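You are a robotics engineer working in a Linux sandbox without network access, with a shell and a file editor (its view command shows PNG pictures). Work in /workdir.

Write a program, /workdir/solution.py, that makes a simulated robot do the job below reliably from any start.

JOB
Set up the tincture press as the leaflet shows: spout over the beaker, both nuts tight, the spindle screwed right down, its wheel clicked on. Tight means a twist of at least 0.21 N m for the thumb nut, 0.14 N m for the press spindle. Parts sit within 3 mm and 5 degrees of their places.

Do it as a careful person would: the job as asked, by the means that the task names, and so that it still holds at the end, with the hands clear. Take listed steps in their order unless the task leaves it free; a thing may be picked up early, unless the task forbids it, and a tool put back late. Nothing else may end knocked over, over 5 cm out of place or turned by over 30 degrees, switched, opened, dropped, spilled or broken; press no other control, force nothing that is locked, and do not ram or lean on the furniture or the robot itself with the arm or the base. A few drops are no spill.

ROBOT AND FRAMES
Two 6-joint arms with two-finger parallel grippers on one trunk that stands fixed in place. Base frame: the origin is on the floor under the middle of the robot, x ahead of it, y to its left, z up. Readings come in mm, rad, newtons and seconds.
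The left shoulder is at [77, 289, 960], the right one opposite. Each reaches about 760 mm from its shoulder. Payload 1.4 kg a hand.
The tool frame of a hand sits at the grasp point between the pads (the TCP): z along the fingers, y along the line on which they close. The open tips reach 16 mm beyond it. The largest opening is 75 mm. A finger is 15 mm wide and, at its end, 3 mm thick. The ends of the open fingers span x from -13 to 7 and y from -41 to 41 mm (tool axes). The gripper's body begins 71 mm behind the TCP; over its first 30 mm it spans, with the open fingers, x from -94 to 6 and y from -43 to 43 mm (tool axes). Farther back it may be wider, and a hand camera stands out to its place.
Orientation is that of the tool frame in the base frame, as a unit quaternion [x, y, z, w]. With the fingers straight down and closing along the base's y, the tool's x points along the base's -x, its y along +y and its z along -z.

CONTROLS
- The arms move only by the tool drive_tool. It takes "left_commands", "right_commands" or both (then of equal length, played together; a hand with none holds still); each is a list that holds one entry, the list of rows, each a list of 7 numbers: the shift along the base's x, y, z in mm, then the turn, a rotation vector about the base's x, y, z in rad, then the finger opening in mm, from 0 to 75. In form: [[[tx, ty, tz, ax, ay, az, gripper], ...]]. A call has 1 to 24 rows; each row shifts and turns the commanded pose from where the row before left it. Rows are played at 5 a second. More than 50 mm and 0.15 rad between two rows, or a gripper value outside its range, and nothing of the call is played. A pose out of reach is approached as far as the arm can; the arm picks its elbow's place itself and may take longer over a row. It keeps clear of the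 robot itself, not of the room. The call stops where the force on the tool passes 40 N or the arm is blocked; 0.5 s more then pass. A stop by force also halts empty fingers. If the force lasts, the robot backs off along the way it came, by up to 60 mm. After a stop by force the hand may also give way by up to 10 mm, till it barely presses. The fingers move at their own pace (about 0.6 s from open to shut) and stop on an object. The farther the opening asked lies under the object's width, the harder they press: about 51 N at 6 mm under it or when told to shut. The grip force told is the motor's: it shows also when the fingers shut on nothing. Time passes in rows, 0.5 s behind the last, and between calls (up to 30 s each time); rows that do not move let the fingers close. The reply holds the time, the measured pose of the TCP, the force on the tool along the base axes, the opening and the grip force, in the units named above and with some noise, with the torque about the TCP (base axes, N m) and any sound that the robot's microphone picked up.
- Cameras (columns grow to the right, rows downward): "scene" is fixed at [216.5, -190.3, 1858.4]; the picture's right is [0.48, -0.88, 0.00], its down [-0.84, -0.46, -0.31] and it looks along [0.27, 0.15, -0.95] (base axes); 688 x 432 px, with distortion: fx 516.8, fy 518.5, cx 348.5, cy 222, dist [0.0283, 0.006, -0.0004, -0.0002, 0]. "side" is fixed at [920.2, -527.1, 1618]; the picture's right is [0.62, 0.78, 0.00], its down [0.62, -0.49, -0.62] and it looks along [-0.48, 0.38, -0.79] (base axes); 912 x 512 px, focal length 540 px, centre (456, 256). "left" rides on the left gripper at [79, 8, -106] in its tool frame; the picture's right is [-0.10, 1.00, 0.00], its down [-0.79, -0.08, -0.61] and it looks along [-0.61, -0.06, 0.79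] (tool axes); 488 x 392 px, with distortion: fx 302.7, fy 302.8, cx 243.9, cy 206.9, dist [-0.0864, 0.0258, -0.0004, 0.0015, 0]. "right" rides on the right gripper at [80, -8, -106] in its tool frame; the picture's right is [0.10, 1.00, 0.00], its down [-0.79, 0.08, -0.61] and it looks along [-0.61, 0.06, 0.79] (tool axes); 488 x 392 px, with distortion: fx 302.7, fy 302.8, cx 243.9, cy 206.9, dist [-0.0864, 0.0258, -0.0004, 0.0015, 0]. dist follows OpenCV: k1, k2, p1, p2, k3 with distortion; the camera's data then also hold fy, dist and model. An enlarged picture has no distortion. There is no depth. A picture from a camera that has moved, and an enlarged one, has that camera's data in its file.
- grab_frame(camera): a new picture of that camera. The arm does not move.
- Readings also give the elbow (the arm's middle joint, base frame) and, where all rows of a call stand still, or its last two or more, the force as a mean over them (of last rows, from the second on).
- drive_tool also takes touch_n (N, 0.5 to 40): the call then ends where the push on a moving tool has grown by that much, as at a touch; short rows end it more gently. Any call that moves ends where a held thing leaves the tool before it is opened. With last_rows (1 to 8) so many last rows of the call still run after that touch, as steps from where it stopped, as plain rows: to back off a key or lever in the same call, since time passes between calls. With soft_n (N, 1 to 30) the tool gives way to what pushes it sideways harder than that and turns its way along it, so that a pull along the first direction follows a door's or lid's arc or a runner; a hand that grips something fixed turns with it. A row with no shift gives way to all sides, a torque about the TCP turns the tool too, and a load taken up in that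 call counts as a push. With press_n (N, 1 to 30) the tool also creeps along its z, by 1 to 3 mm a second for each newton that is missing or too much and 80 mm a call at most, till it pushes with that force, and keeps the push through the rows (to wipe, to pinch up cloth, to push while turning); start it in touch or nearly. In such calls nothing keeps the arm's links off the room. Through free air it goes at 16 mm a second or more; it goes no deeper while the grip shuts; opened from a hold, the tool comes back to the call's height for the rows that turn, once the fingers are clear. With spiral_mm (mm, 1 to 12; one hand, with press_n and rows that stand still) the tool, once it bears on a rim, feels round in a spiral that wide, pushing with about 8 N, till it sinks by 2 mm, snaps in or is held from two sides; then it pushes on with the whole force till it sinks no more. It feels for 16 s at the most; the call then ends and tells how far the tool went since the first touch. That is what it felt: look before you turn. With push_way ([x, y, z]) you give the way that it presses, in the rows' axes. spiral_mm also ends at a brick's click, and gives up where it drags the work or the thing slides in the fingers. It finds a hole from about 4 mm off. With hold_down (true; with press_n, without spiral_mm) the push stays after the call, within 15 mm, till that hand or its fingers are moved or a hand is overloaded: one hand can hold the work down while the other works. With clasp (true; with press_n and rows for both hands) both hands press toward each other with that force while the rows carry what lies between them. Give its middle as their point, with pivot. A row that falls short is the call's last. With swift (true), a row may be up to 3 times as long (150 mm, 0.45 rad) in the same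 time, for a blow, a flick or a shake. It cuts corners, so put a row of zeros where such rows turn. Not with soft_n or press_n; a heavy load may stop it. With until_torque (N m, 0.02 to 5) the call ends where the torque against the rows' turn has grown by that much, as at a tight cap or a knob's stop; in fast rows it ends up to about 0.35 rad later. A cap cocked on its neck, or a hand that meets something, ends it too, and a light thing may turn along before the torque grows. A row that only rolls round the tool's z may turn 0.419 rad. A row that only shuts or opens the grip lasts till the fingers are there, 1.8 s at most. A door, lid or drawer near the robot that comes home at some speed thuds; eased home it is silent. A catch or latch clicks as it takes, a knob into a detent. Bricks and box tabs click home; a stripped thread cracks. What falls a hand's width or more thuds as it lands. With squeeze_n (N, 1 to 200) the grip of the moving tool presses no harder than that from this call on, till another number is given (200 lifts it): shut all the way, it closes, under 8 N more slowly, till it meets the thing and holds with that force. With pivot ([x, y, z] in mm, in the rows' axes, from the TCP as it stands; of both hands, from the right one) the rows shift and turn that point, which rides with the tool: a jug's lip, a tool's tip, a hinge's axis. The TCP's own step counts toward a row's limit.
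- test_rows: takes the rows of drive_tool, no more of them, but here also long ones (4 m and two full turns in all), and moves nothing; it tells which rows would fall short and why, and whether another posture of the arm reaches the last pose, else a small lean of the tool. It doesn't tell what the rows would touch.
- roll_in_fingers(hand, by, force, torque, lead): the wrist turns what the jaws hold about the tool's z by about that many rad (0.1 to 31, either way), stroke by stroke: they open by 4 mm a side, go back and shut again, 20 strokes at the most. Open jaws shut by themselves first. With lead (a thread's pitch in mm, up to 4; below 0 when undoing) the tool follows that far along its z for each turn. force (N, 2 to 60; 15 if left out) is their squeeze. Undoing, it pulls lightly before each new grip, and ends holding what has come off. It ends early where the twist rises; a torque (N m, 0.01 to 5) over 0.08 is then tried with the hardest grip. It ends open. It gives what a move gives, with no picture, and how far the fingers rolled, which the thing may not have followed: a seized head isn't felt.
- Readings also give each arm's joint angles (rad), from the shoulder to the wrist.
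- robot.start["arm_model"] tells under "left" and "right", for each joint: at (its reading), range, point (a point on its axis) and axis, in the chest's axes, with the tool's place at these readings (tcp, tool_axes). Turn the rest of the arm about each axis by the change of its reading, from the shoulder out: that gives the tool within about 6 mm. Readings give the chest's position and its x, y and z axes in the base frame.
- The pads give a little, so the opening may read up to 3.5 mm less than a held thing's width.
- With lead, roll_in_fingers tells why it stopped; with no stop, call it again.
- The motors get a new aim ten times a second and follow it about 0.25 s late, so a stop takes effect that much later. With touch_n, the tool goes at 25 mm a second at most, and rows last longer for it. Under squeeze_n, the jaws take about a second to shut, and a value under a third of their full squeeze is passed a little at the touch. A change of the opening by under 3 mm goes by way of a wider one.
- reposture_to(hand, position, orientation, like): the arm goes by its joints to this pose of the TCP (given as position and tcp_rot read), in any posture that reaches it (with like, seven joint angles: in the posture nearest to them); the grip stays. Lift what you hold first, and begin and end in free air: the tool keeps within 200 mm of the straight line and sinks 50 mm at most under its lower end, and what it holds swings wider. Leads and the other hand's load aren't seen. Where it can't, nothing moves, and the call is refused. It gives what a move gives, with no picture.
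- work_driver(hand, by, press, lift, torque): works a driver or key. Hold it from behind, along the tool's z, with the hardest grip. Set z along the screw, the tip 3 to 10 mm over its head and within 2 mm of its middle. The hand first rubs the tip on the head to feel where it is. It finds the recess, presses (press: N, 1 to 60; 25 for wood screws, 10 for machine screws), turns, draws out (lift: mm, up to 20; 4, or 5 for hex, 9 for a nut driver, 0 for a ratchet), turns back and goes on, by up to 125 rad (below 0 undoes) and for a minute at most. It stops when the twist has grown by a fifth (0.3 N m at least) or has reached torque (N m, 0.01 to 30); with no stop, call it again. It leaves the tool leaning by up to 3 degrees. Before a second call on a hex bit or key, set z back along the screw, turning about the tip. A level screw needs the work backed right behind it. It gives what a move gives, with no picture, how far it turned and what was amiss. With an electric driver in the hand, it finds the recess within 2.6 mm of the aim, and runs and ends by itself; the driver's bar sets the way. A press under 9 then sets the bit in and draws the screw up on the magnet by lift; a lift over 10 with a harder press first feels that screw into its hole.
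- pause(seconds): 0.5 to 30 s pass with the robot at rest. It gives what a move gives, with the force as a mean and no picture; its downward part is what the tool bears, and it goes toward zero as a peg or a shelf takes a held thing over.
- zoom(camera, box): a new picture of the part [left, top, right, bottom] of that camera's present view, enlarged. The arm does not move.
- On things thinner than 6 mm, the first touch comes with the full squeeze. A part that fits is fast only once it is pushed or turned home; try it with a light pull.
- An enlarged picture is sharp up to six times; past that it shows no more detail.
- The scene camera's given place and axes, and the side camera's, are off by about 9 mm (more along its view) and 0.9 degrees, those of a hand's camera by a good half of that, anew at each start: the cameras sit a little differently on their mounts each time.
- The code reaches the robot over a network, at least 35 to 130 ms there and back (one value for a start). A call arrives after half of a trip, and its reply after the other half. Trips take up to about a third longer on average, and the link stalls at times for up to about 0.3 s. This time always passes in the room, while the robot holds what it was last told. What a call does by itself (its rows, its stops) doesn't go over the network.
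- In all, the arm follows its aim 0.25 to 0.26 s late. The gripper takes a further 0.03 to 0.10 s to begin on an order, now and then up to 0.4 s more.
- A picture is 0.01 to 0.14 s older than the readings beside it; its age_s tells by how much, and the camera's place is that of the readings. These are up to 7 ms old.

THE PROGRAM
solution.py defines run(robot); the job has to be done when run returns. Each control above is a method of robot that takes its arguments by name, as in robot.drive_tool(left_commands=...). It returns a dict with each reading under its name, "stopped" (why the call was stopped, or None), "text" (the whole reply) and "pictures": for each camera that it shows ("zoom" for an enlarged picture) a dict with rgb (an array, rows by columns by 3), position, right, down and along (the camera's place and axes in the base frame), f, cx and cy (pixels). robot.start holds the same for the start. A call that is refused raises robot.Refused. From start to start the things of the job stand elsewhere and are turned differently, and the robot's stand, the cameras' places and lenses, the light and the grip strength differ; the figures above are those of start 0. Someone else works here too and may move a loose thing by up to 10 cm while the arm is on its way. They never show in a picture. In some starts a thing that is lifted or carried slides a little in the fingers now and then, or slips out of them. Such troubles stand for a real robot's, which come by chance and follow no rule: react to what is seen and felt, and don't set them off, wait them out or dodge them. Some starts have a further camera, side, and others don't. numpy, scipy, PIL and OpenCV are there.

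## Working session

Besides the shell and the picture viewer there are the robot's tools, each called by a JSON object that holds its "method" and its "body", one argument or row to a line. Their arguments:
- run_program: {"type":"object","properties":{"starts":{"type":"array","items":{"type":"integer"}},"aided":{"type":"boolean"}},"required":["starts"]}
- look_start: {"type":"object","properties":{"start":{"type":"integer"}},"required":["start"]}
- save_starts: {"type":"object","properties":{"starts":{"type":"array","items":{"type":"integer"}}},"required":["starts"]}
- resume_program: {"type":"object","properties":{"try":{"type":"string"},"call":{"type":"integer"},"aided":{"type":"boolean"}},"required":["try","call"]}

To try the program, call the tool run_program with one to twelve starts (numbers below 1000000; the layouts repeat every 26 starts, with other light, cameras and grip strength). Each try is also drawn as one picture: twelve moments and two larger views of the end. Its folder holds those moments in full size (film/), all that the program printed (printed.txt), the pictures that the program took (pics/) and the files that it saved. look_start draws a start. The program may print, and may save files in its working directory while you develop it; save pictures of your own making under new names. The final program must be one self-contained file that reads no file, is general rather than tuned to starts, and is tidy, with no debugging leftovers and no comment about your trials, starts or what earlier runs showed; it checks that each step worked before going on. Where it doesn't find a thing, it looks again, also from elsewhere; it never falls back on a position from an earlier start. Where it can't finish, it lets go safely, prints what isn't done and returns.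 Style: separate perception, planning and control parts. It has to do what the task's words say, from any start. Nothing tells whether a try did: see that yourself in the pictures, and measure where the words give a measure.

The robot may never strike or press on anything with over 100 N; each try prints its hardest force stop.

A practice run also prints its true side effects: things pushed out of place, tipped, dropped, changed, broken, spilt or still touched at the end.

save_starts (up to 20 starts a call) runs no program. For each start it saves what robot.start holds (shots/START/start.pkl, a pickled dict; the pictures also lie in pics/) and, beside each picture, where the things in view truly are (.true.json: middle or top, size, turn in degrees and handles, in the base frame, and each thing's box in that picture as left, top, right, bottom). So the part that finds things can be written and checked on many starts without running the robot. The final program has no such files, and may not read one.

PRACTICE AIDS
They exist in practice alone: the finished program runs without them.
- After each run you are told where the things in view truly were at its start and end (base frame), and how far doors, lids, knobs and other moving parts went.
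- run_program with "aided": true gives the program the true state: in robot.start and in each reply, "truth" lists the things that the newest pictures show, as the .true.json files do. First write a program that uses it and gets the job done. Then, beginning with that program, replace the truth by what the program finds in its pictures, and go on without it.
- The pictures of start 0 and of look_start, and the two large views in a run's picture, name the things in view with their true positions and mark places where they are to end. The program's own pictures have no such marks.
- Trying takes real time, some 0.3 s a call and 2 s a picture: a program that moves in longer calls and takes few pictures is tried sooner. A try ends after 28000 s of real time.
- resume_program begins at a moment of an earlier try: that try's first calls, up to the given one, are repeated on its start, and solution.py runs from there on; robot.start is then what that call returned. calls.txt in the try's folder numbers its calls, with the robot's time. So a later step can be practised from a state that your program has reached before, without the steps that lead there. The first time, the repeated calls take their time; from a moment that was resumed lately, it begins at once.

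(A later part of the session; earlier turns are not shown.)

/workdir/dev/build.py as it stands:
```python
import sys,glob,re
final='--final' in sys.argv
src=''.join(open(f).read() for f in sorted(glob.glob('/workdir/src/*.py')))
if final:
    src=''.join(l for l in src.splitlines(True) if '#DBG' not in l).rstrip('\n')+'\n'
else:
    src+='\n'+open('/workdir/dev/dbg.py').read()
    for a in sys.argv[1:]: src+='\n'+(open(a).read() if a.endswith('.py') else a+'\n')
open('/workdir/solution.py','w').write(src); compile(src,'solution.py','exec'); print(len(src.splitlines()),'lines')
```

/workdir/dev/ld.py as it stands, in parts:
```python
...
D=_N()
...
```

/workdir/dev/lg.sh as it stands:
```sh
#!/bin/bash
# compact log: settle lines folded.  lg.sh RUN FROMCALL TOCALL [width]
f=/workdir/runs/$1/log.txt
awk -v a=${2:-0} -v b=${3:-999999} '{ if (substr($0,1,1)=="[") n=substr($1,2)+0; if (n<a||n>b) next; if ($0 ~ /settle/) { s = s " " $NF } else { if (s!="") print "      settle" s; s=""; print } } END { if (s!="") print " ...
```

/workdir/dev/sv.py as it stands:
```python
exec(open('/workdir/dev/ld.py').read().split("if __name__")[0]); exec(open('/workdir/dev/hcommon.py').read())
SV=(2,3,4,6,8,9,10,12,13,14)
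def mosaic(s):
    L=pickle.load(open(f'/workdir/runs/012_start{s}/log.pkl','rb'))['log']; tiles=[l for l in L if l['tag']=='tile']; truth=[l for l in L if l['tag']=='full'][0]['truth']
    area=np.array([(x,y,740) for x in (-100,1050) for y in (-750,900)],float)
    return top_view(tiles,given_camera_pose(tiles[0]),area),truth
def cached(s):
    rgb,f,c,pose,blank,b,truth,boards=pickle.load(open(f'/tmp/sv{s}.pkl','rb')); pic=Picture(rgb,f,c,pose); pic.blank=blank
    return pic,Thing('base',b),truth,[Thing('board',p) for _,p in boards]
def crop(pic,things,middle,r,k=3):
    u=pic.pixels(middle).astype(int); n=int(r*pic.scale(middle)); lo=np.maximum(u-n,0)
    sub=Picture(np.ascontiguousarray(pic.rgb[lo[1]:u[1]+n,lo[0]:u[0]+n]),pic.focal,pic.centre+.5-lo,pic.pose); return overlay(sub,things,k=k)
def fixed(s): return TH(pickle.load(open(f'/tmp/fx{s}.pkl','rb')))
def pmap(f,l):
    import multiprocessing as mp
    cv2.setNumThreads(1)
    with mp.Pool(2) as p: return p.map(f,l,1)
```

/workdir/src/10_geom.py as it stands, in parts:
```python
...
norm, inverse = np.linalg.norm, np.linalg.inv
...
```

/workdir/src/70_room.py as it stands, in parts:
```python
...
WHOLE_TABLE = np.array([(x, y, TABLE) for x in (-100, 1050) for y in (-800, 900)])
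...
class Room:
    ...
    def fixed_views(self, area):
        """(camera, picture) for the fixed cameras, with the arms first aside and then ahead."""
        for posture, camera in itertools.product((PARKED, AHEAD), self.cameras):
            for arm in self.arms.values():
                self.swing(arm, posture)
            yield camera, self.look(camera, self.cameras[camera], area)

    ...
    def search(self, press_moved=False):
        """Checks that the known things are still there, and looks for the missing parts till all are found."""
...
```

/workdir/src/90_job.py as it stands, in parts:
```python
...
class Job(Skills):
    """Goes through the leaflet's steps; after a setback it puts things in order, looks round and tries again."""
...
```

View /tmp/m.png

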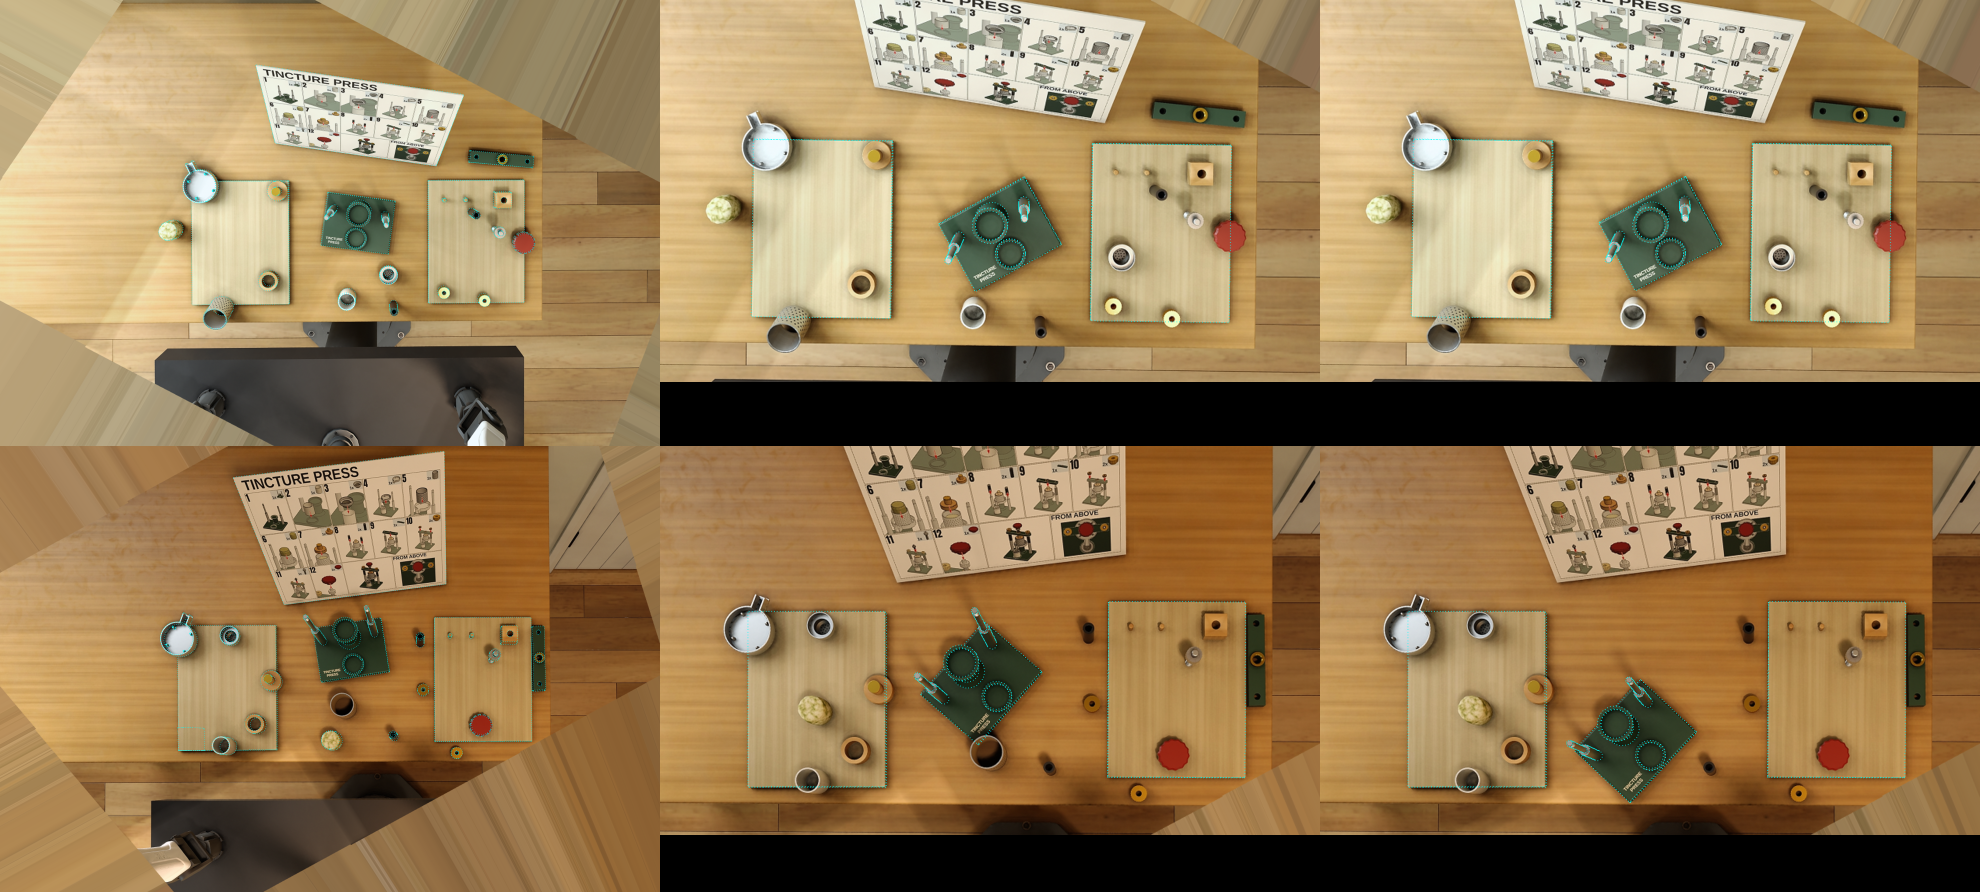

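```bash
cd /workdir; F='check \|sight \|CHECKPOINT\|reset aim\|TROUBLE\| load \| press '; dev/lg.sh 028_start13 300 420 170 | grep -v "$F" | head -50; echo; dev/lg.sh 028_start13 800 860 170 | grep -v "$F"
```

```text
[301 t837] down [497.2 351.7 761.7] [5.7 17.7 -4.3 -5.8 3.4 2.3]
[304 t840] take pan left cost 1.97 tilt 12.00 open 19.50 back [0. 0. 45.]
[306 t845] inspect pan 0.55 shift [-6.1 -9.1 0.4] at [491.1 342.6 759.9] lean 0.95 TRUE [496, 347, 759] [748, 771] y-98 t0 #73
[306 t845] SETBACK the pan cannot be taken as planned
[313 t855] take pan left cost 2.13 tilt -0.00 open 36.60 back [0. 0. 45.]
[315 t878] inspect pan 0.51 shift [2.4 0.6 -0.3] at [493.5 343.2 759.6] lean 0.97 TRUE [496, 347, 759] [748, 771] y-98 t0 #75
[317 t885] between 0.49 [8.9 -4.1 -6.2 1.1 -0.3 2.2]
 settle 0.86
[318 t887] width 18.70 18.60
[320 t888] bring 7.09 0.00
 settle 2.48 2.06 0.77
[328 t901] hover [-0.4 -7.4 0.7 0.3 0.2 7.4]
[329 t902] entered [-0.5 -9.1 0.7 1.3 0.1 -0.8]
[330 t903] lowered [-0.6 -9.3 0.7 1.2 0.1 -1.] [5.5 -6.8 1.1]
[332 t903] inserted [-11.2 -10.7 6.6 0.9 1.4 -1.2]
[337 t908] placed 0.49 [-27.3 -4.1 22.9 0.7 -0.2 0.3] TRUE [428, -46, 822] [810, 833] y132 t0 #85
[337 t908] DONE pan on the pedestal TRUE [428, -46, 822] [810, 833] y132 t0 want [419.7 -51.3 821.5]
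[337 t908] take basket left cost 0.71 tilt -15.00 open 75.00 back [0. 0. 45.]
[339 t916] inspect basket 0.69 shift [0.3 0.1 0.9] at [421.8 182.9 768.9] lean 0.31 TRUE [427, 187, 768] [740, 796] y60 t0 #86
[341 t918] between 0.64 [2. -2.4 0. -1.4 -0.2 1.1]
 settle 1.10 1.45 0.79
[344 t922] width 57.50 58
[346 t924] bring 3.53 0.00
 settle 2.19 2.42 0.78
[353 t932] hover [3. 9.3 -10.4 0.8 -0.1 10.7]
[354 t933] entered [-1.9 -9.4 -4.3 3.4 -0.9 7.9]
[356 t933] inserted [-10.4 -52.2 -6.1 4.4 0.9 9.1]
 settle 0.77 0.75
[361 t941] hover [-2.2 -0.2 10.6 0.8 -0.1 11.4]
[362 t942] entered [-4. -11.1 5.1 2.9 -0.3 9.3]
[363 t943] lowered [-3.5 -11.5 3.1 2.5 -0.1 8.3] [4.7 -5.3 4.1]
[364 t948] wiggled [0.3 -4.3 1.6 0.5 0.9 6.9]
[365 t949] lowered [1.6 1.4 -0.2 -1.6 1.3 6.2] [6.6 -5.7 5.]
[367 t949] inserted [-26.7 -51.4 -1.9 1.9 0. 5.7]
[370 t953] SETBACK the left arm does not reach
[371 t956] pull 7.53 [-7.8 8. -3.8]
[376 t963] down [461. 147.1 769.4] [2.1 4.7 2.6 -1.2 0.3 1.4]
[387 t973] take basket left cost 0.73 tilt -30.00 open 75.00 back [0. 0. 45.]
[390 t993] inspect basket 0.71 shift [-0.6 -0.3 0.7] at [460.5 146.8 768.7] lean 0.55 TRUE [468, 152, 768] [740, 796] y63 t0 #106
[392 t995] between 0.67 [0.1 4.2 0.3 -0.2 0.3 0.1]
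 settle 1.25 0.87
[394 t998] width 56.90 58
[396 t1000] bring 2.37 0.00
 settle 0.68 0.64
[402 t1008] hover [-1.9 -1. 1.2 0.5 0.3 12.1]
[403 t1009] entered [-1.8 0.2 1.3 0.7 0.4 1.]
[404 t1010] lowered [-2.1 -1.5 1.3 1.2 0.3 0.8] [-0.2 -0.4 2.6]
[406 t1010] inserted [-4.9 -10.5 -5.5 -0.2 0.5 1.]
[411 t1014] placed 0.55 [0.6 13. 0. 0.5 0.1 0.8] TRUE [422, -56, 848] [820, 876] y29 t0 #116
[411 t1014] DONE basket in the pan TRUE [422, -56, 848] [820, 876] y29 t0 want [410.4 -59.3 848.]

[800 t1764] felt [-22.9 -11.3 -81.3 1.6 -1.4 5.5] TRUE [464, -104, 935] [927, 943] y157 t0
[802 t1764] on thread [18.3 -37.2 -76.9 3.4 1. 7.5]
 settle 5.19 4.78 4.53 4.06 4.19 4.20
[812 t1777] hover [-8.9 -15.4 -44.1 1.1 -0.1 9.9]
[813 t1779] entered [-6.5 -17.5 -44.1 1.9 -0.1 7.9]
[814 t1796] TEXT the right tool went since the first touch: [0.1, 0.0, -0.8]
[814 t1796] pressed [-8.6 -2.1 6.7] the right tool went since the first touch: [0.1, 0.0, -0.8]
[815 t1797] felt [-15. -2. -49.6 1.3 -1. 7.7] TRUE [464, -104, 935] [927, 943] y159 t0
[817 t1797] on thread [20.9 -38.6 -46.6 2.3 0.7 9.2]
[818 t1805] STOP drive_tool stopped in row 14 (right hand): the force on the tool passed its limit at 40 N (the readings are from after the stop); the commanded pose is n
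[819 t1806] SETBACK the right arm does not reach
[829 t1814] take nut right cost 2.78 tilt -30.00 open 47.60 back [0. 0. 45.]
[832 t1827] inspect nut 0.48 shift [-0.9 -2.3 -1.7] at [457.7 -110. 931.8] lean 1.87 TRUE [464, -104, 935] [927, 943] y70 t0 #253
[834 t1829] between 0.60 [-18.5 36. -0.4 -4.9 -2. 3.6]
 settle 4.79 0.68
[836 t1832] width 28.70 29.60
[837 t1833] pull 0.55 [-3.4 -2.1 -10.1]
[840 t1836] SETBACK the nut is stuck on the press
[853 t1858] placed 0.61 [-6.4 20.7 -1989. -0.7 -0.4 10.] TRUE [464, -104, 935] [927, 943] y70 t0 #257
[855 t1860] seen 0.62 [8.2 10.3 -0.3 -0.5 -0.4 10.9] height 10.05 TRUE [464, -104, 935] [927, 943] y70 t0 #258
 settle 2.64 1.71
[859 t1872] stroke True [-0.8 -0.5 -10.5 1.2 -0.5 1.] [-2. -1.4 -0.1] Mz 0.09 lag6 13.8 28.80
```

```bash
cd /workdir; F='check \|sight \|CHECKPOINT\|reset aim\|TROUBLE\| load \| press '; dev/lg.sh 028_start10 0 15 600 | grep found; dev/lg.sh 028_start10 170 290 200 | grep -v "$F" | head -40; echo; dev/lg.sh 028_start8 668 712 170 | grep -v "$F"
```

```text
 settle 2.73 1.25 0.84
[175 t377] hover [-5.4 1.4 4.4 0.6 0.3 9.]
[176 t378] entered [0.7 1.4 1.2 1. -0.3 -1.2]
[177 t379] lowered [0.2 2.3 1.5 0.7 -0.4 -1.] [-2.8 -0.8 2.7]
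[179 t379] inserted [6.9 7.7 1.4 0.7 0.2 -0.6]
[184 t384] placed 0.52 [12.7 2. 9.6 0.4 0.8 -0.2] TRUE [381, 389, 822] [810, 833] y-145 t0 #51
[184 t384] DONE pan on the pedestal TRUE [381, 389, 822] [810, 833] y-145 t0 want [386. 394.3 821.5]
[184 t384] SETBACK the basket is out of reach
[197 t394] found basket 0.48 [397. 664. 769.] l86 of ['basket', 'nut'] #53
[203 t394] found of ['nut'] #54
[217 t465] found nut 0.46 [45. 454. 755.] l92 of ['nut'] #55
[217 t465] SETBACK the basket is out of reach
[231 t505] found of ['basket'] #57
[237 t505] found of ['basket'] #58
[251 t577] found basket 0.61 [4. 501. 773.] l10 of ['basket'] #59
[252 t599] take basket left cost 0.92 tilt -0.00 open 75.00 back [0. 0. 45.]
[254 t603] inspect basket 0.71 shift [-2.9 2.3 3.9] at [1.4 503.2 777.2] lean 12.77 TRUE [2, 496, 774] [738, 809] y-63 t13 #60
[256 t606] between 0.20 [-25.5 22.8 0.1 -1.3 -1.8 -0.3]
[256 t606] SETBACK the basket is not between the fingers
[270 t610] take basket left cost 0.68 tilt 24.00 open 75.00 back [0. 0. 45.]
[272 t632] inspect basket 0.72 shift [0.8 -1.1 -1.3] at [2.2 502.1 776.] lean 12.58 TRUE [2, 496, 774] [738, 809] y-63 t13 #62
[274 t635] between 0.69 [3.8 -1. -3.3 -0.2 -0.2 0.3]
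 settle 1.31 0.49
[276 t638] width 56.70 58
[278 t640] bring 2.37 0.00
 settle 2.92 2.34 0.90
[286 t656] hover [1.8 -10.1 -21.6 0.7 -0.5 11.6]
[287 t657] entered [-2.7 -6.6 -1.4 1.5 -0.5 1.]
[288 t658] lowered [-3. -6.5 -1.5 1.5 -0.5 0.2] [1. -0.2 3.3]
[290 t658] inserted [7.9 -9.8 -2.4 1.4 0.2 0.3]

[669 t1340] seen 0.54 [-4.2 3.7 -0.5 -0.8 0.1 2.] height 1.26 TRUE [344, 114, 927] [919, 935] y58 t0 #188
 settle 2.10 1.00
[672 t1352] stroke True [7. -3.4 -1.4 -1.3 -0.4 -0.8] [3.9 -3.7 2.3] Mz 0.13 lag6 -8.7 28.70
[675 t1356] seen 0.52 [-8.1 0.3 0.6 -0.3 0.2 0.8] height 0.88 TRUE [344, 114, 926] [918, 934] y-110 t0 #189
 settle 2.01 0.99
[678 t1368] STOP drive_tool stopped in row 22 (left hand): the held thing left the tool; the commanded pose is now the measured one
[679 t1369] SETBACK the left arm was stopped: stopped in row 22 (left hand): the held thing left the tool; the commanded pose is now the measured one
[698 t1393] placed 0.57 [-0.2 -4.2 -130.3 -1.2 0.3 0.5] TRUE [344, 114, 926] [918, 934] y-154 t0 #193
[700 t1395] seen 0.54 [-2.7 -4. 0.4 -1.7 0.5 0.8] height 0.49 TRUE [344, 114, 926] [918, 934] y-154 t0 #194
 settle 1.76 1.65
[704 t1407] STOP drive_tool stopped in row 20 (left hand): the held thing left the tool; the commanded pose is now the measured one
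[705 t1408] SETBACK the left arm was stopped: stopped in row 20 (left hand): the held thing left the tool; the commanded pose is now the measured one
```

```bash
cd /workdir; cat dev/tsv.py; cat dev/col2.py | head -40; cat > /tmp/f.py <<'E'
import re,glob,numpy as np,collections
S=collections.defaultdict(list)
for f in glob.glob('/workdir/runs/02[5-8]*/log.txt'):
    for l in open(f):
        m=re.search(r'inspect (\w+) ([-\d.]+) shift .* at \[(.*?)\] lean (\S+) (TRUE \[(.*?)\])?',l)
        if m:
            at=np.array(m[3].split(),float); ok=m[6] and np.linalg.norm(at-np.array(m[6].split(','),float))<30
            S[m[1],bool(ok)].append(float(m[2]))
for k in sorted(S): print(k,len(S[k]),sorted(S[k])[:9],'...',np.median(S[k]),max(S[k]))
E
python3 /tmp/f.py
```

```text
exec(open('/workdir/dev/sv.py').read())
def one(s):
    pic,base,truth,_=cached(s); th=fixed(s)+[base]; F=workplace(th); t=time.time()
    off=place(base.pose)-[t for t in truth if t['name']=='press base'][0]['centre']; off[2]=0; txt=f'{s}:'
    f=find_parts(pic,[st.kind for st in STEPS],th,(F,(-560,-240),(560,400)),lambda t:True)
    def nm(x):
        t=min(truth,key=lambda t:norm((x.middle-off-t['centre'])[:2])); d=norm((x.middle-off-t['centre'])[:2])
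        return ('!'+KIND[t['name']][:4] if KIND[t['name']]!=x.kind else ('/%d:%d'%(np.degrees(lean(x.pose)),t['tilt']) if max(np.degrees(lean(x.pose)),t['tilt'])>3 else '')+('d%d'%d if d>4 else '')) if d<15 else '!-'
    for x in f: txt+=' %s%.2f%s'%(x.kind[:4],x.score,nm(x))
    bad=sorted([(a,b) for a,b in D.rivals if '!' in nm(b)],key=lambda e:-e[0])[:4]
    print(txt,'n=%d'%len(f),'| BAD',*['%s%.2f%s/%d'%(b.kind[:4],a,nm(b),np.degrees(lean(b.pose))) for a,b in bad],'%.0fs'%(time.time()-t),flush=True)
pmap(one,SV if len(sys.argv)<2 else eval(sys.argv[1]))
exec(open('/workdir/dev/sv.py').read())
R={}; NS=0
for s in sorted(int(x) for x in os.listdir('/workdir/shots')):
    st=pickle.load(open(f'/workdir/shots/{s}/start.pkl','rb'))
    NS+='side' in st['pictures']
    for cam in ('scene','side'):
        if cam not in st['pictures']: continue
        d=st['pictures'][cam]; p=Picture(d['rgb'],d['f'],(d['cx'],d['cy']),given_camera_pose(d))
        T=[t for t in json.load(open(f'/workdir/shots/{s}/pics/000_{cam}.true.json'))['things'] if KIND.get(t['name'])]; th=from_truth(T)
        rig=type('R',(),{})(); 
        for side in('left','right'):
            q=np.array(st[f'{side}_joint angles'])[[0,1,3,4,5,6]]
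            for h in ArmModel(side,0*USUAL_ERROR).hulls(q,75): p.blank_out(h)
        for h in TRUNK_HULLS: p.blank_out(h)
        B=[colour(p,x) for x in th if x.kind=='board']; B=[b for b in B if b is not None]
        if not B: continue
        for t,x in zip(T,th):
            if x.kind not in RESTS or t['tilt']>30 or 'box' not in t: continue
            u=p.pixels(apply(x.pose,x.shape.skin)); c=(u.min(0)+u.max(0))/2; bc=(np.array(t['box'][:2])+t['box'][2:])/2-.5
            x=Thing(x.kind,shift(*(p.on_level(bc,x.middle[2])-p.on_level(c,x.middle[2])))@x.pose)
            if not p.sees(x): continue
            x=slid(p,x,3)[1]
            c=colour(p,x)
            if c is not None: R.setdefault(x.kind,[]).append((*(c-np.mean(B,0)),t['foot_top_z'][0]<745,cam=='side'))
print('with side',NS)
pickle.dump(R,open('/tmp/col2.pkl','wb'))
for k,v in R.items():
    v=np.array(v,float); u,sc=COLOURS[k]; pen=np.clip(.025*((((v[:,:3]-u)/sc)**2).sum(1)-3),0,.45)
    print('%-8s n%d'%(k,len(v)),'pen90/max %.2f %.2f'%(np.percentile(pen,90),pen.max()),'| board',v[v[:,3]==0,:3].mean(0),'table',v[v[:,3]==1,:3].mean(0) if v[:,3].any() else '','sd',v[:,:3].std(0),'min',v[:,:3].min(0),'max',v[:,:3].max(0),'rb corr %.1f'%np.corrcoef(v[:,0],v[:,1])[0,1])
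('bar', True) 20 [0.67, 0.75, 0.75, 0.75, 0.75, 0.76, 0.76, 0.77, 0.77] ... 0.78 0.89
('basket', False) 16 [-0.06, 0.1, 0.33, 0.33, 0.33, 0.34, 0.34, 0.34, 0.34] ... 0.34 0.41
('basket', True) 19 [0.64, 0.64, 0.65, 0.66, 0.67, 0.68, 0.68, 0.69, 0.69] ... 0.7 0.85
('beaker', True) 21 [0.79, 0.83, 0.83, 0.83, 0.83, 0.83, 0.84, 0.84, 0.85] ... 0.86 0.92
('nut', False) 14 [0.11, 0.2, 0.23, 0.27, 0.34, 0.42, 0.44, 0.46, 0.48] ... 0.45 0.6
('nut', True) 29 [0.48, 0.51, 0.51, 0.54, 0.54, 0.55, 0.55, 0.56, 0.56] ... 0.57 0.65
('pan', True) 26 [0.37, 0.41, 0.42, 0.48, 0.51, 0.51, 0.51, 0.52, 0.52] ... 0.56 0.67
('pouch', False) 4 [0.04, 0.19, 0.19, 0.26] ... 0.19 0.26
('pouch', True) 21 [0.41, 0.48, 0.5, 0.51, 0.52, 0.53, 0.54, 0.54, 0.55] ... 0.58 0.65
('ram', True) 15 [0.59, 0.59, 0.6, 0.65, 0.66, 0.66, 0.66, 0.71, 0.72] ... 0.71 0.79
('sleeve', False) 5 [0.3, 0.31, 0.32, 0.33, 0.37] ... 0.32 0.37
('sleeve', True) 34 [0.61, 0.65, 0.67, 0.71, 0.72, 0.74, 0.77, 0.77, 0.78] ... 0.81 0.93
('spindle', False) 1 [0.24] ... 0.24 0.24
('spindle', True) 15 [0.46, 0.51, 0.51, 0.51, 0.53, 0.53, 0.53, 0.54, 0.55] ... 0.54 0.66
('strainer', False) 1 [0.06] ... 0.06 0.06
('strainer', True) 21 [0.28, 0.34, 0.56, 0.57, 0.62, 0.62, 0.63, 0.66, 0.67] ... 0.68 0.79
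('wheel', True) 11 [0.27, 0.46, 0.54, 0.57, 0.61, 0.62, 0.65, 0.66, 0.66] ... 0.62 0.69
```

```bash
cd /workdir; cat dev/sv.py; cat > dev/h10.py <<'E'
def run(robot):
    job=Job(robot); out=[]; T={}
    _c=D.call
    def call(name,args,reply):
        _c(name,args,reply)
        for t in reply.get('truth') or []: T[t['name'],tuple(t['centre'])]=t
    D.call=call
    for camera,p in job.fixed_views(WHOLE_TABLE):
        out.append((camera,cv2.imencode('.png',p.rgb)[1],p.focal,p.centre+.5,p.pose,np.packbits(p.blank)))
    pickle.dump((out,list(T.values())),open('views.pkl','wb')); print(D.n)
E
python3 dev/build.py dev/hcommon.py dev/h10.py
```

```text
exec(open('/workdir/dev/ld.py').read().split("if __name__")[0]); exec(open('/workdir/dev/hcommon.py').read())
SV=(2,3,4,6,8,9,10,12,13,14)
def mosaic(s):
    L=pickle.load(open(f'/workdir/runs/012_start{s}/log.pkl','rb'))['log']; tiles=[l for l in L if l['tag']=='tile']; truth=[l for l in L if l['tag']=='full'][0]['truth']
    area=np.array([(x,y,740) for x in (-100,1050) for y in (-750,900)],float)
    return top_view(tiles,given_camera_pose(tiles[0]),area),truth
def cached(s):
    rgb,f,c,pose,blank,b,truth,boards=pickle.load(open(f'/tmp/sv{s}.pkl','rb')); pic=Picture(rgb,f,c,pose); pic.blank=blank
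    return pic,Thing('base',b),truth,[Thing('board',p) for _,p in boards]
def crop(pic,things,middle,r,k=3):
    u=pic.pixels(middle).astype(int); n=int(r*pic.scale(middle)); lo=np.maximum(u-n,0)
    sub=Picture(np.ascontiguousarray(pic.rgb[lo[1]:u[1]+n,lo[0]:u[0]+n]),pic.focal,pic.centre+.5-lo,pic.pose); return overlay(sub,things,k=k)
def fixed(s): return TH(pickle.load(open(f'/tmp/fx{s}.pkl','rb')))
def pmap(f,l):
    import multiprocessing as mp
    cv2.setNumThreads(1)
    with mp.Pool(2) as p: return p.map(f,l,1)
2836 lines
```

{"method": "run_program", "body": {
  "starts": [0,10,27,31,33,36,37,39,41,62],
  "aided": true
}}

```text
start 0: the program ran to its end; ended at 42 s after 42 calls; force stops 0; side effects: none; picture: runs/031_start0/film.png
truly, at the start (base frame, mm): press base middle [539.0, -7.0, 834.0], turned -81.0 degrees; porcelain beaker middle [294.0, 305.0, 769.0], turned 46.0 degrees; little strainer middle [571.0, 294.0, 759.0], turned -75.0 degrees; drip pan middle [574.0, 420.0, 759.0], turned 69.0 degrees; punched basket middle [393.0, 8.0, 768.0], turned -167.0 degrees; herb pouch middle [307.0, 40.0, 762.0], turned -19.0 degrees; wooden ram middle [460.0, 193.0, 765.0], turned 66.0 degrees; spacer sleeve middle [559.0, -184.0, 769.0], turned -33.0 degrees; spacer sleeve middle [318.0, -116.0, 769.0], turned 149.0 degrees; cross bar middle [517.0, -487.0, 750.0], turned 1.0 degrees; thumb nut middle [437.0, -191.0, 748.0], turned -14.0 degrees; thumb nut middle [275.0, -275.0, 748.0], turned 96.0 degrees; press spindle middle [513.0, -366.0, 781.0], turned 101.0 degrees; hand wheel middle [344.0, -336.0, 760.0], turned -17.0 degrees; basket parts board middle [444.0, 309.0, 752.0], turned -90.0 degrees; screw parts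 board middle [465.0, -345.0, 756.0], turned -90.0 degrees
truly, at the end (base frame, mm): press base middle [539.0, -7.0, 834.0], turned -81.0 degrees; porcelain beaker middle [294.0, 305.0, 769.0], turned 46.0 degrees; little strainer middle [571.0, 294.0, 759.0], turned -75.0 degrees; drip pan middle [574.0, 420.0, 759.0], turned 69.0 degrees; punched basket middle [393.0, 8.0, 768.0], turned -167.0 degrees; herb pouch middle [307.0, 40.0, 762.0], turned -19.0 degrees; wooden ram middle [460.0, 193.0, 765.0], turned 66.0 degrees; spacer sleeve middle [559.0, -184.0, 769.0], turned -33.0 degrees; spacer sleeve middle [318.0, -116.0, 769.0], turned 149.0 degrees; cross bar middle [517.0, -487.0, 750.0], turned 1.0 degrees; thumb nut middle [437.0, -191.0, 748.0], turned -14.0 degrees; thumb nut middle [275.0, -275.0, 748.0], turned 96.0 degrees; press spindle middle [513.0, -366.0, 781.0], turned 101.0 degrees; hand wheel middle [344.0, -336.0, 760.0], turned -17.0 degrees; basket parts board middle [444.0, 309.0, 752.0], turned -90.0 degrees; screw parts board middle [465.0, -345.0, 756.0], turned -90.0 degrees
42

start 10: the program ran to its end; ended at 49 s after 42 calls; force stops 0; side effects: none; picture: runs/031_start10/film.png
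truly, at the start (base frame, mm): press base middle [370.0, 406.0, 834.0], turned -146.0 degrees; porcelain beaker middle [220.0, 484.0, 769.0], turned 16.0 degrees; little strainer middle [294.0, 545.0, 755.0], turned 53.0 degrees; drip pan middle [152.0, 732.0, 759.0], turned 131.0 degrees; punched basket middle [2.0, 496.0, 774.0], turned -63.0 degrees; herb pouch middle [228.0, 626.0, 770.0], turned 15.0 degrees; wooden ram middle [34.0, 600.0, 765.0], turned 145.0 degrees; spacer sleeve middle [672.0, 259.0, 777.0], turned 39.0 degrees; spacer sleeve middle [718.0, 241.0, 777.0], turned -85.0 degrees; cross bar middle [574.0, 145.0, 758.0], turned -83.0 degrees; thumb nut middle [418.0, 126.0, 756.0], turned -100.0 degrees; thumb nut middle [438.0, 53.0, 754.0], turned -55.0 degrees; press spindle middle [746.0, 161.0, 773.0], turned -155.0 degrees; hand wheel middle [529.0, 7.0, 760.0], turned -113.0 degrees; basket parts board middle [153.0, 593.0, 752.0], turned -42.0 degrees; tincture press leaflet middle [573.0, 582.0, 873.0], turned -46.0 degrees
truly, at the end (base frame, mm): press base middle [370.0, 406.0, 834.0], turned -146.0 degrees; porcelain beaker middle [220.0, 484.0, 769.0], turned 16.0 degrees; little strainer middle [294.0, 545.0, 755.0], turned 53.0 degrees; drip pan middle [152.0, 732.0, 759.0], turned 131.0 degrees; punched basket middle [2.0, 496.0, 774.0], turned -63.0 degrees; herb pouch middle [228.0, 626.0, 770.0], turned 15.0 degrees; wooden ram middle [34.0, 600.0, 765.0], turned 145.0 degrees; spacer sleeve middle [672.0, 259.0, 777.0], turned 39.0 degrees; spacer sleeve middle [718.0, 241.0, 777.0], turned -85.0 degrees; cross bar middle [574.0, 145.0, 758.0], turned -83.0 degrees; thumb nut middle [418.0, 126.0, 756.0], turned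 -100.0 degrees; thumb nut middle [438.0, 53.0, 754.0], turned -55.0 degrees; press spindle middle [746.0, 161.0, 773.0], turned -155.0 degrees; hand wheel middle [529.0, 7.0, 760.0], turned -113.0 degrees; screw parts board middle [560.0, 184.0, 756.0], turned -47.0 degrees
42

start 27: the program ran to its end; ended at 39 s after 42 calls; force stops 0; side effects: none; picture: runs/031_start27/film.png
truly, at the start (base frame, mm): press base middle [314.0, 43.0, 834.0], turned -83.0 degrees; porcelain beaker middle [360.0, 198.0, 769.0], turned -25.0 degrees; little strainer middle [293.0, -99.0, 751.0], turned -165.0 degrees; drip pan middle [497.0, 83.0, 751.0], turned -68.0 degrees; punched basket middle [300.0, 411.0, 776.0], turned -38.0 degrees; herb pouch middle [661.0, 271.0, 762.0], turned 147.0 degrees; wooden ram middle [440.0, 228.0, 765.0], turned -147.0 degrees; spacer sleeve middle [525.0, -300.0, 777.0], turned 72.0 degrees; spacer sleeve middle [454.0, -437.0, 769.0], turned 147.0 degrees; cross bar middle [468.0, -112.0, 750.0], turned -2.0 degrees; thumb nut middle [266.0, -217.0, 756.0], turned -41.0 degrees; thumb nut middle [368.0, -283.0, 756.0], turned 99.0 degrees; press spindle middle [547.0, -416.0, 781.0], turned 165.0 degrees; hand wheel middle [257.0, -351.0, 760.0], turned -80.0 degrees; basket parts board middle [421.0, 321.0, 752.0], turned -90.0 degrees; screw parts board middle [411.0, -290.0, 756.0], turned -91.0 degrees
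truly, at the end (base frame, mm): press base middle [314.0, 43.0, 834.0], turned -83.0 degrees; porcelain beaker middle [360.0, 198.0, 769.0], turned -25.0 degrees; little strainer middle [293.0, -99.0, 751.0], turned -165.0 degrees; drip pan middle [497.0, 83.0, 751.0], turned -68.0 degrees; punched basket middle [300.0, 411.0, 776.0], turned -38.0 degrees; herb pouch middle [661.0, 271.0, 762.0], turned 147.0 degrees; wooden ram middle [440.0, 228.0, 765.0], turned -147.0 degrees; spacer sleeve middle [525.0, -300.0, 777.0], turned 72.0 degrees; spacer sleeve middle [454.0, -437.0, 769.0], turned 147.0 degrees; cross bar middle [468.0, -112.0, 750.0], turned -2.0 degrees; thumb nut middle [266.0, -217.0, 756.0], turned -41.0 degrees; thumb nut middle [368.0, -283.0, 756.0], turned 99.0 degrees; press spindle middle [547.0, -416.0, 781.0], turned 165.0 degrees; hand wheel middle [257.0, -351.0, 760.0], turned -80.0 degrees; screw parts board middle [411.0, -290.0, 756.0], turned -91.0 degrees; basket parts board middle [421.0, 321.0, 752.0], turned -90.0 degrees
42

start 31: the program ran to its end; ended at 47 s after 42 calls; force stops 0; side effects: none; picture: runs/031_start31/film.png
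truly, at the start (base frame, mm): press base middle [569.0, -74.0, 834.0], turned -147.0 degrees; porcelain beaker middle [369.0, 9.0, 761.0], turned 161.0 degrees; little strainer middle [381.0, -77.0, 751.0], turned -116.0 degrees; drip pan middle [704.0, 400.0, 751.0], turned 5.0 degrees; punched basket middle [417.0, 320.0, 776.0], turned -91.0 degrees; herb pouch middle [512.0, 317.0, 770.0], turned 2.0 degrees; wooden ram middle [548.0, 148.0, 765.0], turned 100.0 degrees; spacer sleeve middle [497.0, -555.0, 769.0], turned 135.0 degrees; spacer sleeve middle [721.0, -301.0, 777.0], turned 49.0 degrees; cross bar middle [519.0, -312.0, 758.0], turned 83.0 degrees; thumb nut middle [375.0, -328.0, 748.0], turned -69.0 degrees; thumb nut middle [453.0, -362.0, 756.0], turned -23.0 degrees; press spindle middle [605.0, -529.0, 773.0], turned -157.0 degrees; hand wheel middle [427.0, -513.0, 760.0], turned 123.0 degrees; basket parts board middle [547.0, 221.0, 752.0], turned -91.0 degrees; screw parts board middle [565.0, -395.0, 756.0], turned -90.0 degrees
truly, at the end (base frame, mm): press base middle [569.0, -74.0, 834.0], turned -147.0 degrees; porcelain beaker middle [369.0, 9.0, 761.0], turned 161.0 degrees; little strainer middle [381.0, -77.0, 751.0], turned -116.0 degrees; drip pan middle [704.0, 400.0, 751.0], turned 5.0 degrees; punched basket middle [417.0, 320.0, 776.0], turned -91.0 degrees; herb pouch middle [512.0, 317.0, 770.0], turned 2.0 degrees; wooden ram middle [548.0, 148.0, 765.0], turned 100.0 degrees; spacer sleeve middle [497.0, -555.0, 769.0], turned 135.0 degrees; spacer sleeve middle [721.0, -301.0, 777.0], turned 49.0 degrees; cross bar middle [519.0, -312.0, 758.0], turned 83.0 degrees; thumb nut middle [375.0, -328.0, 748.0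], turned -69.0 degrees; thumb nut middle [453.0, -362.0, 756.0], turned -23.0 degrees; press spindle middle [605.0, -529.0, 773.0], turned -157.0 degrees; hand wheel middle [427.0, -513.0, 760.0], turned 123.0 degrees; basket parts board middle [547.0, 221.0, 752.0], turned -91.0 degrees; screw parts board middle [565.0, -395.0, 756.0], turned -90.0 degrees
42

start 33: the program ran to its end; ended at 60 s after 56 calls; force stops 0; side effects: none; picture: runs/031_start33/film.png
truly, at the start (base frame, mm): press base middle [556.0, -123.0, 834.0], turned -89.0 degrees; porcelain beaker middle [604.0, 332.0, 769.0], turned -53.0 degrees; little strainer middle [386.0, -114.0, 751.0], turned -16.0 degrees; drip pan middle [524.0, 56.0, 751.0], turned 100.0 degrees; punched basket middle [514.0, 245.0, 776.0], turned 8.0 degrees; herb pouch middle [375.0, 305.0, 770.0], turned -106.0 degrees; wooden ram middle [385.0, 49.0, 757.0], turned 53.0 degrees; spacer sleeve middle [328.0, -356.0, 777.0], turned -164.0 degrees; spacer sleeve middle [285.0, -398.0, 769.0], turned -25.0 degrees; cross bar middle [523.0, -468.0, 758.0], turned -69.0 degrees; thumb nut middle [401.0, -291.0, 756.0], turned -117.0 degrees; thumb nut middle [430.0, -376.0, 756.0], turned 63.0 degrees; press spindle middle [662.0, -423.0, 773.0], turned 113.0 degrees; hand wheel middle [373.0, -455.0, 760.0], turned 18.0 degrees; basket parts board middle [468.0, 242.0, 752.0], turned -87.0 degrees; screw parts board middle [465.0, -395.0, 756.0], turned -90.0 degrees
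truly, at the end (base frame, mm): press base middle [556.0, -123.0, 834.0], turned -89.0 degrees; porcelain beaker middle [604.0, 332.0, 769.0], turned -53.0 degrees; little strainer middle [386.0, -114.0, 751.0], turned -16.0 degrees; drip pan middle [524.0, 56.0, 751.0], turned 100.0 degrees; punched basket middle [514.0, 245.0, 776.0], turned 8.0 degrees; herb pouch middle [375.0, 305.0, 770.0], turned -106.0 degrees; wooden ram middle [385.0, 49.0, 757.0], turned 53.0 degrees; spacer sleeve middle [328.0, -356.0, 777.0], turned -164.0 degrees; spacer sleeve middle [285.0, -398.0, 769.0], turned -25.0 degrees; cross bar middle [523.0, -468.0, 758.0], turned -69.0 degrees; thumb nut middle [401.0, -291.0, 756.0], turned -117.0 degrees; thumb nut middle [430.0, -376.0, 756.0], turned 63.0 degrees; press spindle middle [662.0, -423.0, 773.0], turned 113.0 degrees; hand wheel middle [373.0, -455.0, 760.0], turned 18.0 degrees; basket parts board middle [468.0, 242.0, 752.0], turned -87.0 degrees; screw parts board middle [465.0, -395.0, 756.0], turned -90.0 degrees
56

start 36: the program ran to its end; ended at 53 s after 46 calls; force stops 0; side effects: none; picture: runs/031_start36/film.png
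truly, at the start (base frame, mm): press base middle [370.0, 406.0, 834.0], turned -146.0 degrees; porcelain beaker middle [220.0, 484.0, 769.0], turned 16.0 degrees; little strainer middle [294.0, 545.0, 755.0], turned 53.0 degrees; drip pan middle [152.0, 732.0, 759.0], turned 131.0 degrees; punched basket middle [2.0, 496.0, 774.0], turned -63.0 degrees; herb pouch middle [228.0, 626.0, 770.0], turned 15.0 degrees; wooden ram middle [34.0, 600.0, 765.0], turned 145.0 degrees; spacer sleeve middle [672.0, 259.0, 777.0], turned 39.0 degrees; spacer sleeve middle [718.0, 241.0, 777.0], turned -85.0 degrees; cross bar middle [574.0, 145.0, 758.0], turned -83.0 degrees; thumb nut middle [418.0, 126.0, 756.0], turned -100.0 degrees; thumb nut middle [438.0, 53.0, 754.0], turned -55.0 degrees; press spindle middle [746.0, 161.0, 773.0], turned -155.0 degrees; hand wheel middle [529.0, 7.0, 760.0], turned -113.0 degrees; tincture press leaflet middle [573.0, 582.0, 873.0], turned -46.0 degrees; basket parts board middle [153.0, 593.0, 752.0], turned -42.0 degrees
truly, at the end (base frame, mm): press base middle [370.0, 406.0, 834.0], turned -146.0 degrees; porcelain beaker middle [220.0, 484.0, 769.0], turned 16.0 degrees; little strainer middle [294.0, 545.0, 755.0], turned 53.0 degrees; drip pan middle [152.0, 732.0, 759.0], turned 131.0 degrees; punched basket middle [2.0, 496.0, 774.0], turned -63.0 degrees; herb pouch middle [228.0, 626.0, 770.0], turned 15.0 degrees; wooden ram middle [34.0, 600.0, 765.0], turned 145.0 degrees; spacer sleeve middle [672.0, 259.0, 777.0], turned 39.0 degrees; spacer sleeve middle [718.0, 241.0, 777.0], turned -85.0 degrees; cross bar middle [574.0, 145.0, 758.0], turned -83.0 degrees; thumb nut middle [418.0, 126.0, 756.0], turned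 -100.0 degrees; thumb nut middle [438.0, 53.0, 754.0], turned -55.0 degrees; press spindle middle [746.0, 161.0, 773.0], turned -155.0 degrees; hand wheel middle [529.0, 7.0, 760.0], turned -113.0 degrees; screw parts board middle [560.0, 184.0, 756.0], turned -47.0 degrees
46

start 37: the program ran to its end; ended at 65 s after 62 calls; force stops 0; side effects: none; picture: runs/031_start37/film.png
truly, at the start (base frame, mm): press base middle [465.0, -38.0, 834.0], turned -98.0 degrees; porcelain beaker middle [272.0, -10.0, 761.0], turned 177.0 degrees; little strainer middle [333.0, -116.0, 751.0], turned -7.0 degrees; drip pan middle [574.0, 365.0, 759.0], turned 115.0 degrees; punched basket middle [244.0, 313.0, 774.0], turned -99.0 degrees; herb pouch middle [451.0, 436.0, 762.0], turned 94.0 degrees; wooden ram middle [550.0, 166.0, 765.0], turned -54.0 degrees; spacer sleeve middle [492.0, -332.0, 777.0], turned -111.0 degrees; spacer sleeve middle [251.0, -129.0, 769.0], turned 73.0 degrees; cross bar middle [629.0, -409.0, 750.0], turned 85.0 degrees; thumb nut middle [287.0, -258.0, 756.0], turned 140.0 degrees; thumb nut middle [266.0, -362.0, 756.0], turned 86.0 degrees; press spindle middle [448.0, -391.0, 781.0], turned 47.0 degrees; hand wheel middle [415.0, -462.0, 760.0], turned -71.0 degrees; basket parts board middle [415.0, 265.0, 752.0], turned -90.0 degrees; screw parts board middle [415.0, -345.0, 756.0], turned -90.0 degrees
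truly, at the end (base frame, mm): press base middle [465.0, -38.0, 834.0], turned -98.0 degrees; porcelain beaker middle [272.0, -10.0, 761.0], turned 177.0 degrees; little strainer middle [333.0, -116.0, 751.0], turned -7.0 degrees; drip pan middle [574.0, 365.0, 759.0], turned 115.0 degrees; punched basket middle [244.0, 313.0, 774.0], turned -99.0 degrees; herb pouch middle [451.0, 436.0, 762.0], turned 94.0 degrees; wooden ram middle [550.0, 166.0, 765.0], turned -54.0 degrees; spacer sleeve middle [492.0, -332.0, 777.0], turned -111.0 degrees; spacer sleeve middle [251.0, -129.0, 769.0], turned 73.0 degrees; cross bar middle [629.0, -409.0, 750.0], turned 85.0 degrees; thumb nut middle [287.0, -258.0, 756.0], turned 140.0 degrees; thumb nut middle [266.0, -362.0, 756.0], turned 86.0 degrees; press spindle middle [448.0, -391.0, 781.0], turned 47.0 degrees; hand wheel middle [415.0, -462.0, 760.0], turned -71.0 degrees; screw parts board middle [415.0, -345.0, 756.0], turned -90.0 degrees; basket parts board middle [415.0, 265.0, 752.0], turned -90.0 degrees
62

start 39: the program ran to its end; ended at 39 s after 32 calls; force stops 0; side effects: none; picture: runs/031_start39/film.png
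truly, at the start (base frame, mm): press base middle [479.0, 35.0, 834.0], turned 176.0 degrees; porcelain beaker middle [530.0, 347.0, 769.0], turned 1.0 degrees; little strainer middle [301.0, 237.0, 755.0], turned -180.0 degrees; drip pan middle [629.0, 412.0, 752.0], turned -124.0 degrees; punched basket middle [427.0, 187.0, 768.0], turned 60.0 degrees; herb pouch middle [462.0, 493.0, 770.0], turned -179.0 degrees; wooden ram middle [322.0, 109.0, 757.0], turned 2.0 degrees; spacer sleeve middle [291.0, -249.0, 777.0], turned 131.0 degrees; spacer sleeve middle [569.0, -116.0, 749.0], turned -4.0 degrees; cross bar middle [428.0, -85.0, 750.0], turned -7.0 degrees; thumb nut middle [245.0, -49.0, 748.0], turned 142.0 degrees; thumb nut middle [335.0, -192.0, 756.0], turned 81.0 degrees; press spindle middle [515.0, -301.0, 781.0], turned 77.0 degrees; hand wheel middle [259.0, -352.0, 760.0], turned -30.0 degrees; screw parts board middle [414.0, -264.0, 756.0], turned -94.0 degrees; basket parts board middle [422.0, 376.0, 752.0], turned -90.0 degrees
truly, at the end (base frame, mm): press base middle [479.0, 35.0, 834.0], turned 176.0 degrees; porcelain beaker middle [530.0, 347.0, 769.0], turned 1.0 degrees; little strainer middle [301.0, 237.0, 755.0], turned -180.0 degrees; drip pan middle [629.0, 412.0, 752.0], turned -124.0 degrees; punched basket middle [427.0, 187.0, 768.0], turned 60.0 degrees; herb pouch middle [462.0, 493.0, 770.0], turned -179.0 degrees; wooden ram middle [322.0, 109.0, 757.0], turned 2.0 degrees; spacer sleeve middle [291.0, -249.0, 777.0], turned 131.0 degrees; spacer sleeve middle [569.0, -116.0, 749.0], turned -4.0 degrees; cross bar middle [428.0, -85.0, 750.0], turned -7.0 degrees; thumb nut middle [245.0, -49.0, 748.0], turned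 142.0 degrees; thumb nut middle [335.0, -192.0, 756.0], turned 81.0 degrees; press spindle middle [515.0, -301.0, 781.0], turned 77.0 degrees; hand wheel middle [259.0, -352.0, 760.0], turned -30.0 degrees; screw parts board middle [414.0, -264.0, 756.0], turned -94.0 degrees; basket parts board middle [422.0, 376.0, 752.0], turned -90.0 degrees
32

start 41: the program ran to its end; ended at 51 s after 54 calls; force stops 0; side effects: none; picture: runs/031_start41/film.png
truly, at the start (base frame, mm): press base middle [389.0, -53.0, 834.0], turned 17.0 degrees; porcelain beaker middle [315.0, 132.0, 761.0], turned -176.0 degrees; little strainer middle [576.0, 471.0, 751.0], turned -84.0 degrees; drip pan middle [441.0, 290.0, 759.0], turned -165.0 degrees; punched basket middle [549.0, 284.0, 776.0], turned -136.0 degrees; herb pouch middle [421.0, 141.0, 762.0], turned 8.0 degrees; wooden ram middle [293.0, 235.0, 762.0], turned 146.0 degrees; spacer sleeve middle [580.0, -103.0, 769.0], turned -67.0 degrees; spacer sleeve middle [617.0, -231.0, 777.0], turned 85.0 degrees; cross bar middle [574.0, 77.0, 750.0], turned 82.0 degrees; thumb nut middle [314.0, -207.0, 756.0], turned 57.0 degrees; thumb nut middle [295.0, -316.0, 749.0], turned 119.0 degrees; press spindle middle [597.0, -331.0, 781.0], turned -37.0 degrees; hand wheel middle [319.0, -389.0, 760.0], turned 126.0 degrees; basket parts board middle [465.0, 315.0, 752.0], turned -90.0 degrees; screw parts board middle [465.0, -295.0, 756.0], turned -90.0 degrees
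truly, at the end (base frame, mm): press base middle [389.0, -53.0, 834.0], turned 17.0 degrees; porcelain beaker middle [315.0, 132.0, 761.0], turned -176.0 degrees; little strainer middle [576.0, 471.0, 751.0], turned -84.0 degrees; drip pan middle [441.0, 290.0, 759.0], turned -165.0 degrees; punched basket middle [549.0, 284.0, 776.0], turned -136.0 degrees; herb pouch middle [421.0, 141.0, 762.0], turned 8.0 degrees; wooden ram middle [293.0, 235.0, 762.0], turned 146.0 degrees; spacer sleeve middle [580.0, -103.0, 769.0], turned -67.0 degrees; spacer sleeve middle [617.0, -231.0, 777.0], turned 85.0 degrees; cross bar middle [574.0, 77.0, 750.0], turned 82.0 degrees; thumb nut middle [314.0, -207.0, 756.0], turned 57.0 degrees; thumb nut middle [295.0, -316.0, 749.0], turned 119.0 degrees; press spindle middle [597.0, -331.0, 781.0], turned -37.0 degrees; hand wheel middle [319.0, -389.0, 760.0], turned 126.0 degrees; basket parts board middle [465.0, 315.0, 752.0], turned -90.0 degrees; screw parts board middle [465.0, -295.0, 756.0], turned -90.0 degrees
54

start 62: the program ran to its end; ended at 46 s after 38 calls; force stops 0; side effects: none; picture: runs/031_start62/film.png
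truly, at the start (base frame, mm): press base middle [370.0, 406.0, 834.0], turned -146.0 degrees; porcelain beaker middle [220.0, 484.0, 769.0], turned 16.0 degrees; little strainer middle [294.0, 545.0, 755.0], turned 53.0 degrees; drip pan middle [152.0, 732.0, 759.0], turned 131.0 degrees; punched basket middle [2.0, 496.0, 774.0], turned -63.0 degrees; herb pouch middle [228.0, 626.0, 770.0], turned 15.0 degrees; wooden ram middle [34.0, 600.0, 765.0], turned 145.0 degrees; spacer sleeve middle [672.0, 259.0, 777.0], turned 39.0 degrees; spacer sleeve middle [718.0, 241.0, 777.0], turned -85.0 degrees; cross bar middle [574.0, 145.0, 758.0], turned -83.0 degrees; thumb nut middle [418.0, 126.0, 756.0], turned -100.0 degrees; thumb nut middle [438.0, 53.0, 754.0], turned -55.0 degrees; press spindle middle [746.0, 161.0, 773.0], turned -155.0 degrees; hand wheel middle [529.0, 7.0, 760.0], turned -113.0 degrees; basket parts board middle [153.0, 593.0, 752.0], turned -42.0 degrees; tincture press leaflet middle [573.0, 582.0, 873.0], turned -46.0 degrees
truly, at the end (base frame, mm): press base middle [370.0, 406.0, 834.0], turned -146.0 degrees; porcelain beaker middle [220.0, 484.0, 769.0], turned 16.0 degrees; little strainer middle [294.0, 545.0, 755.0], turned 53.0 degrees; drip pan middle [152.0, 732.0, 759.0], turned 131.0 degrees; punched basket middle [2.0, 496.0, 774.0], turned -63.0 degrees; herb pouch middle [228.0, 626.0, 770.0], turned 15.0 degrees; wooden ram middle [34.0, 600.0, 765.0], turned 145.0 degrees; spacer sleeve middle [672.0, 259.0, 777.0], turned 39.0 degrees; spacer sleeve middle [718.0, 241.0, 777.0], turned -85.0 degrees; cross bar middle [574.0, 145.0, 758.0], turned -83.0 degrees; thumb nut middle [418.0, 126.0, 756.0], turned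 -100.0 degrees; thumb nut middle [438.0, 53.0, 754.0], turned -55.0 degrees; press spindle middle [746.0, 161.0, 773.0], turned -155.0 degrees; hand wheel middle [529.0, 7.0, 760.0], turned -113.0 degrees; screw parts board middle [560.0, 184.0, 756.0], turned -47.0 degrees
38
```

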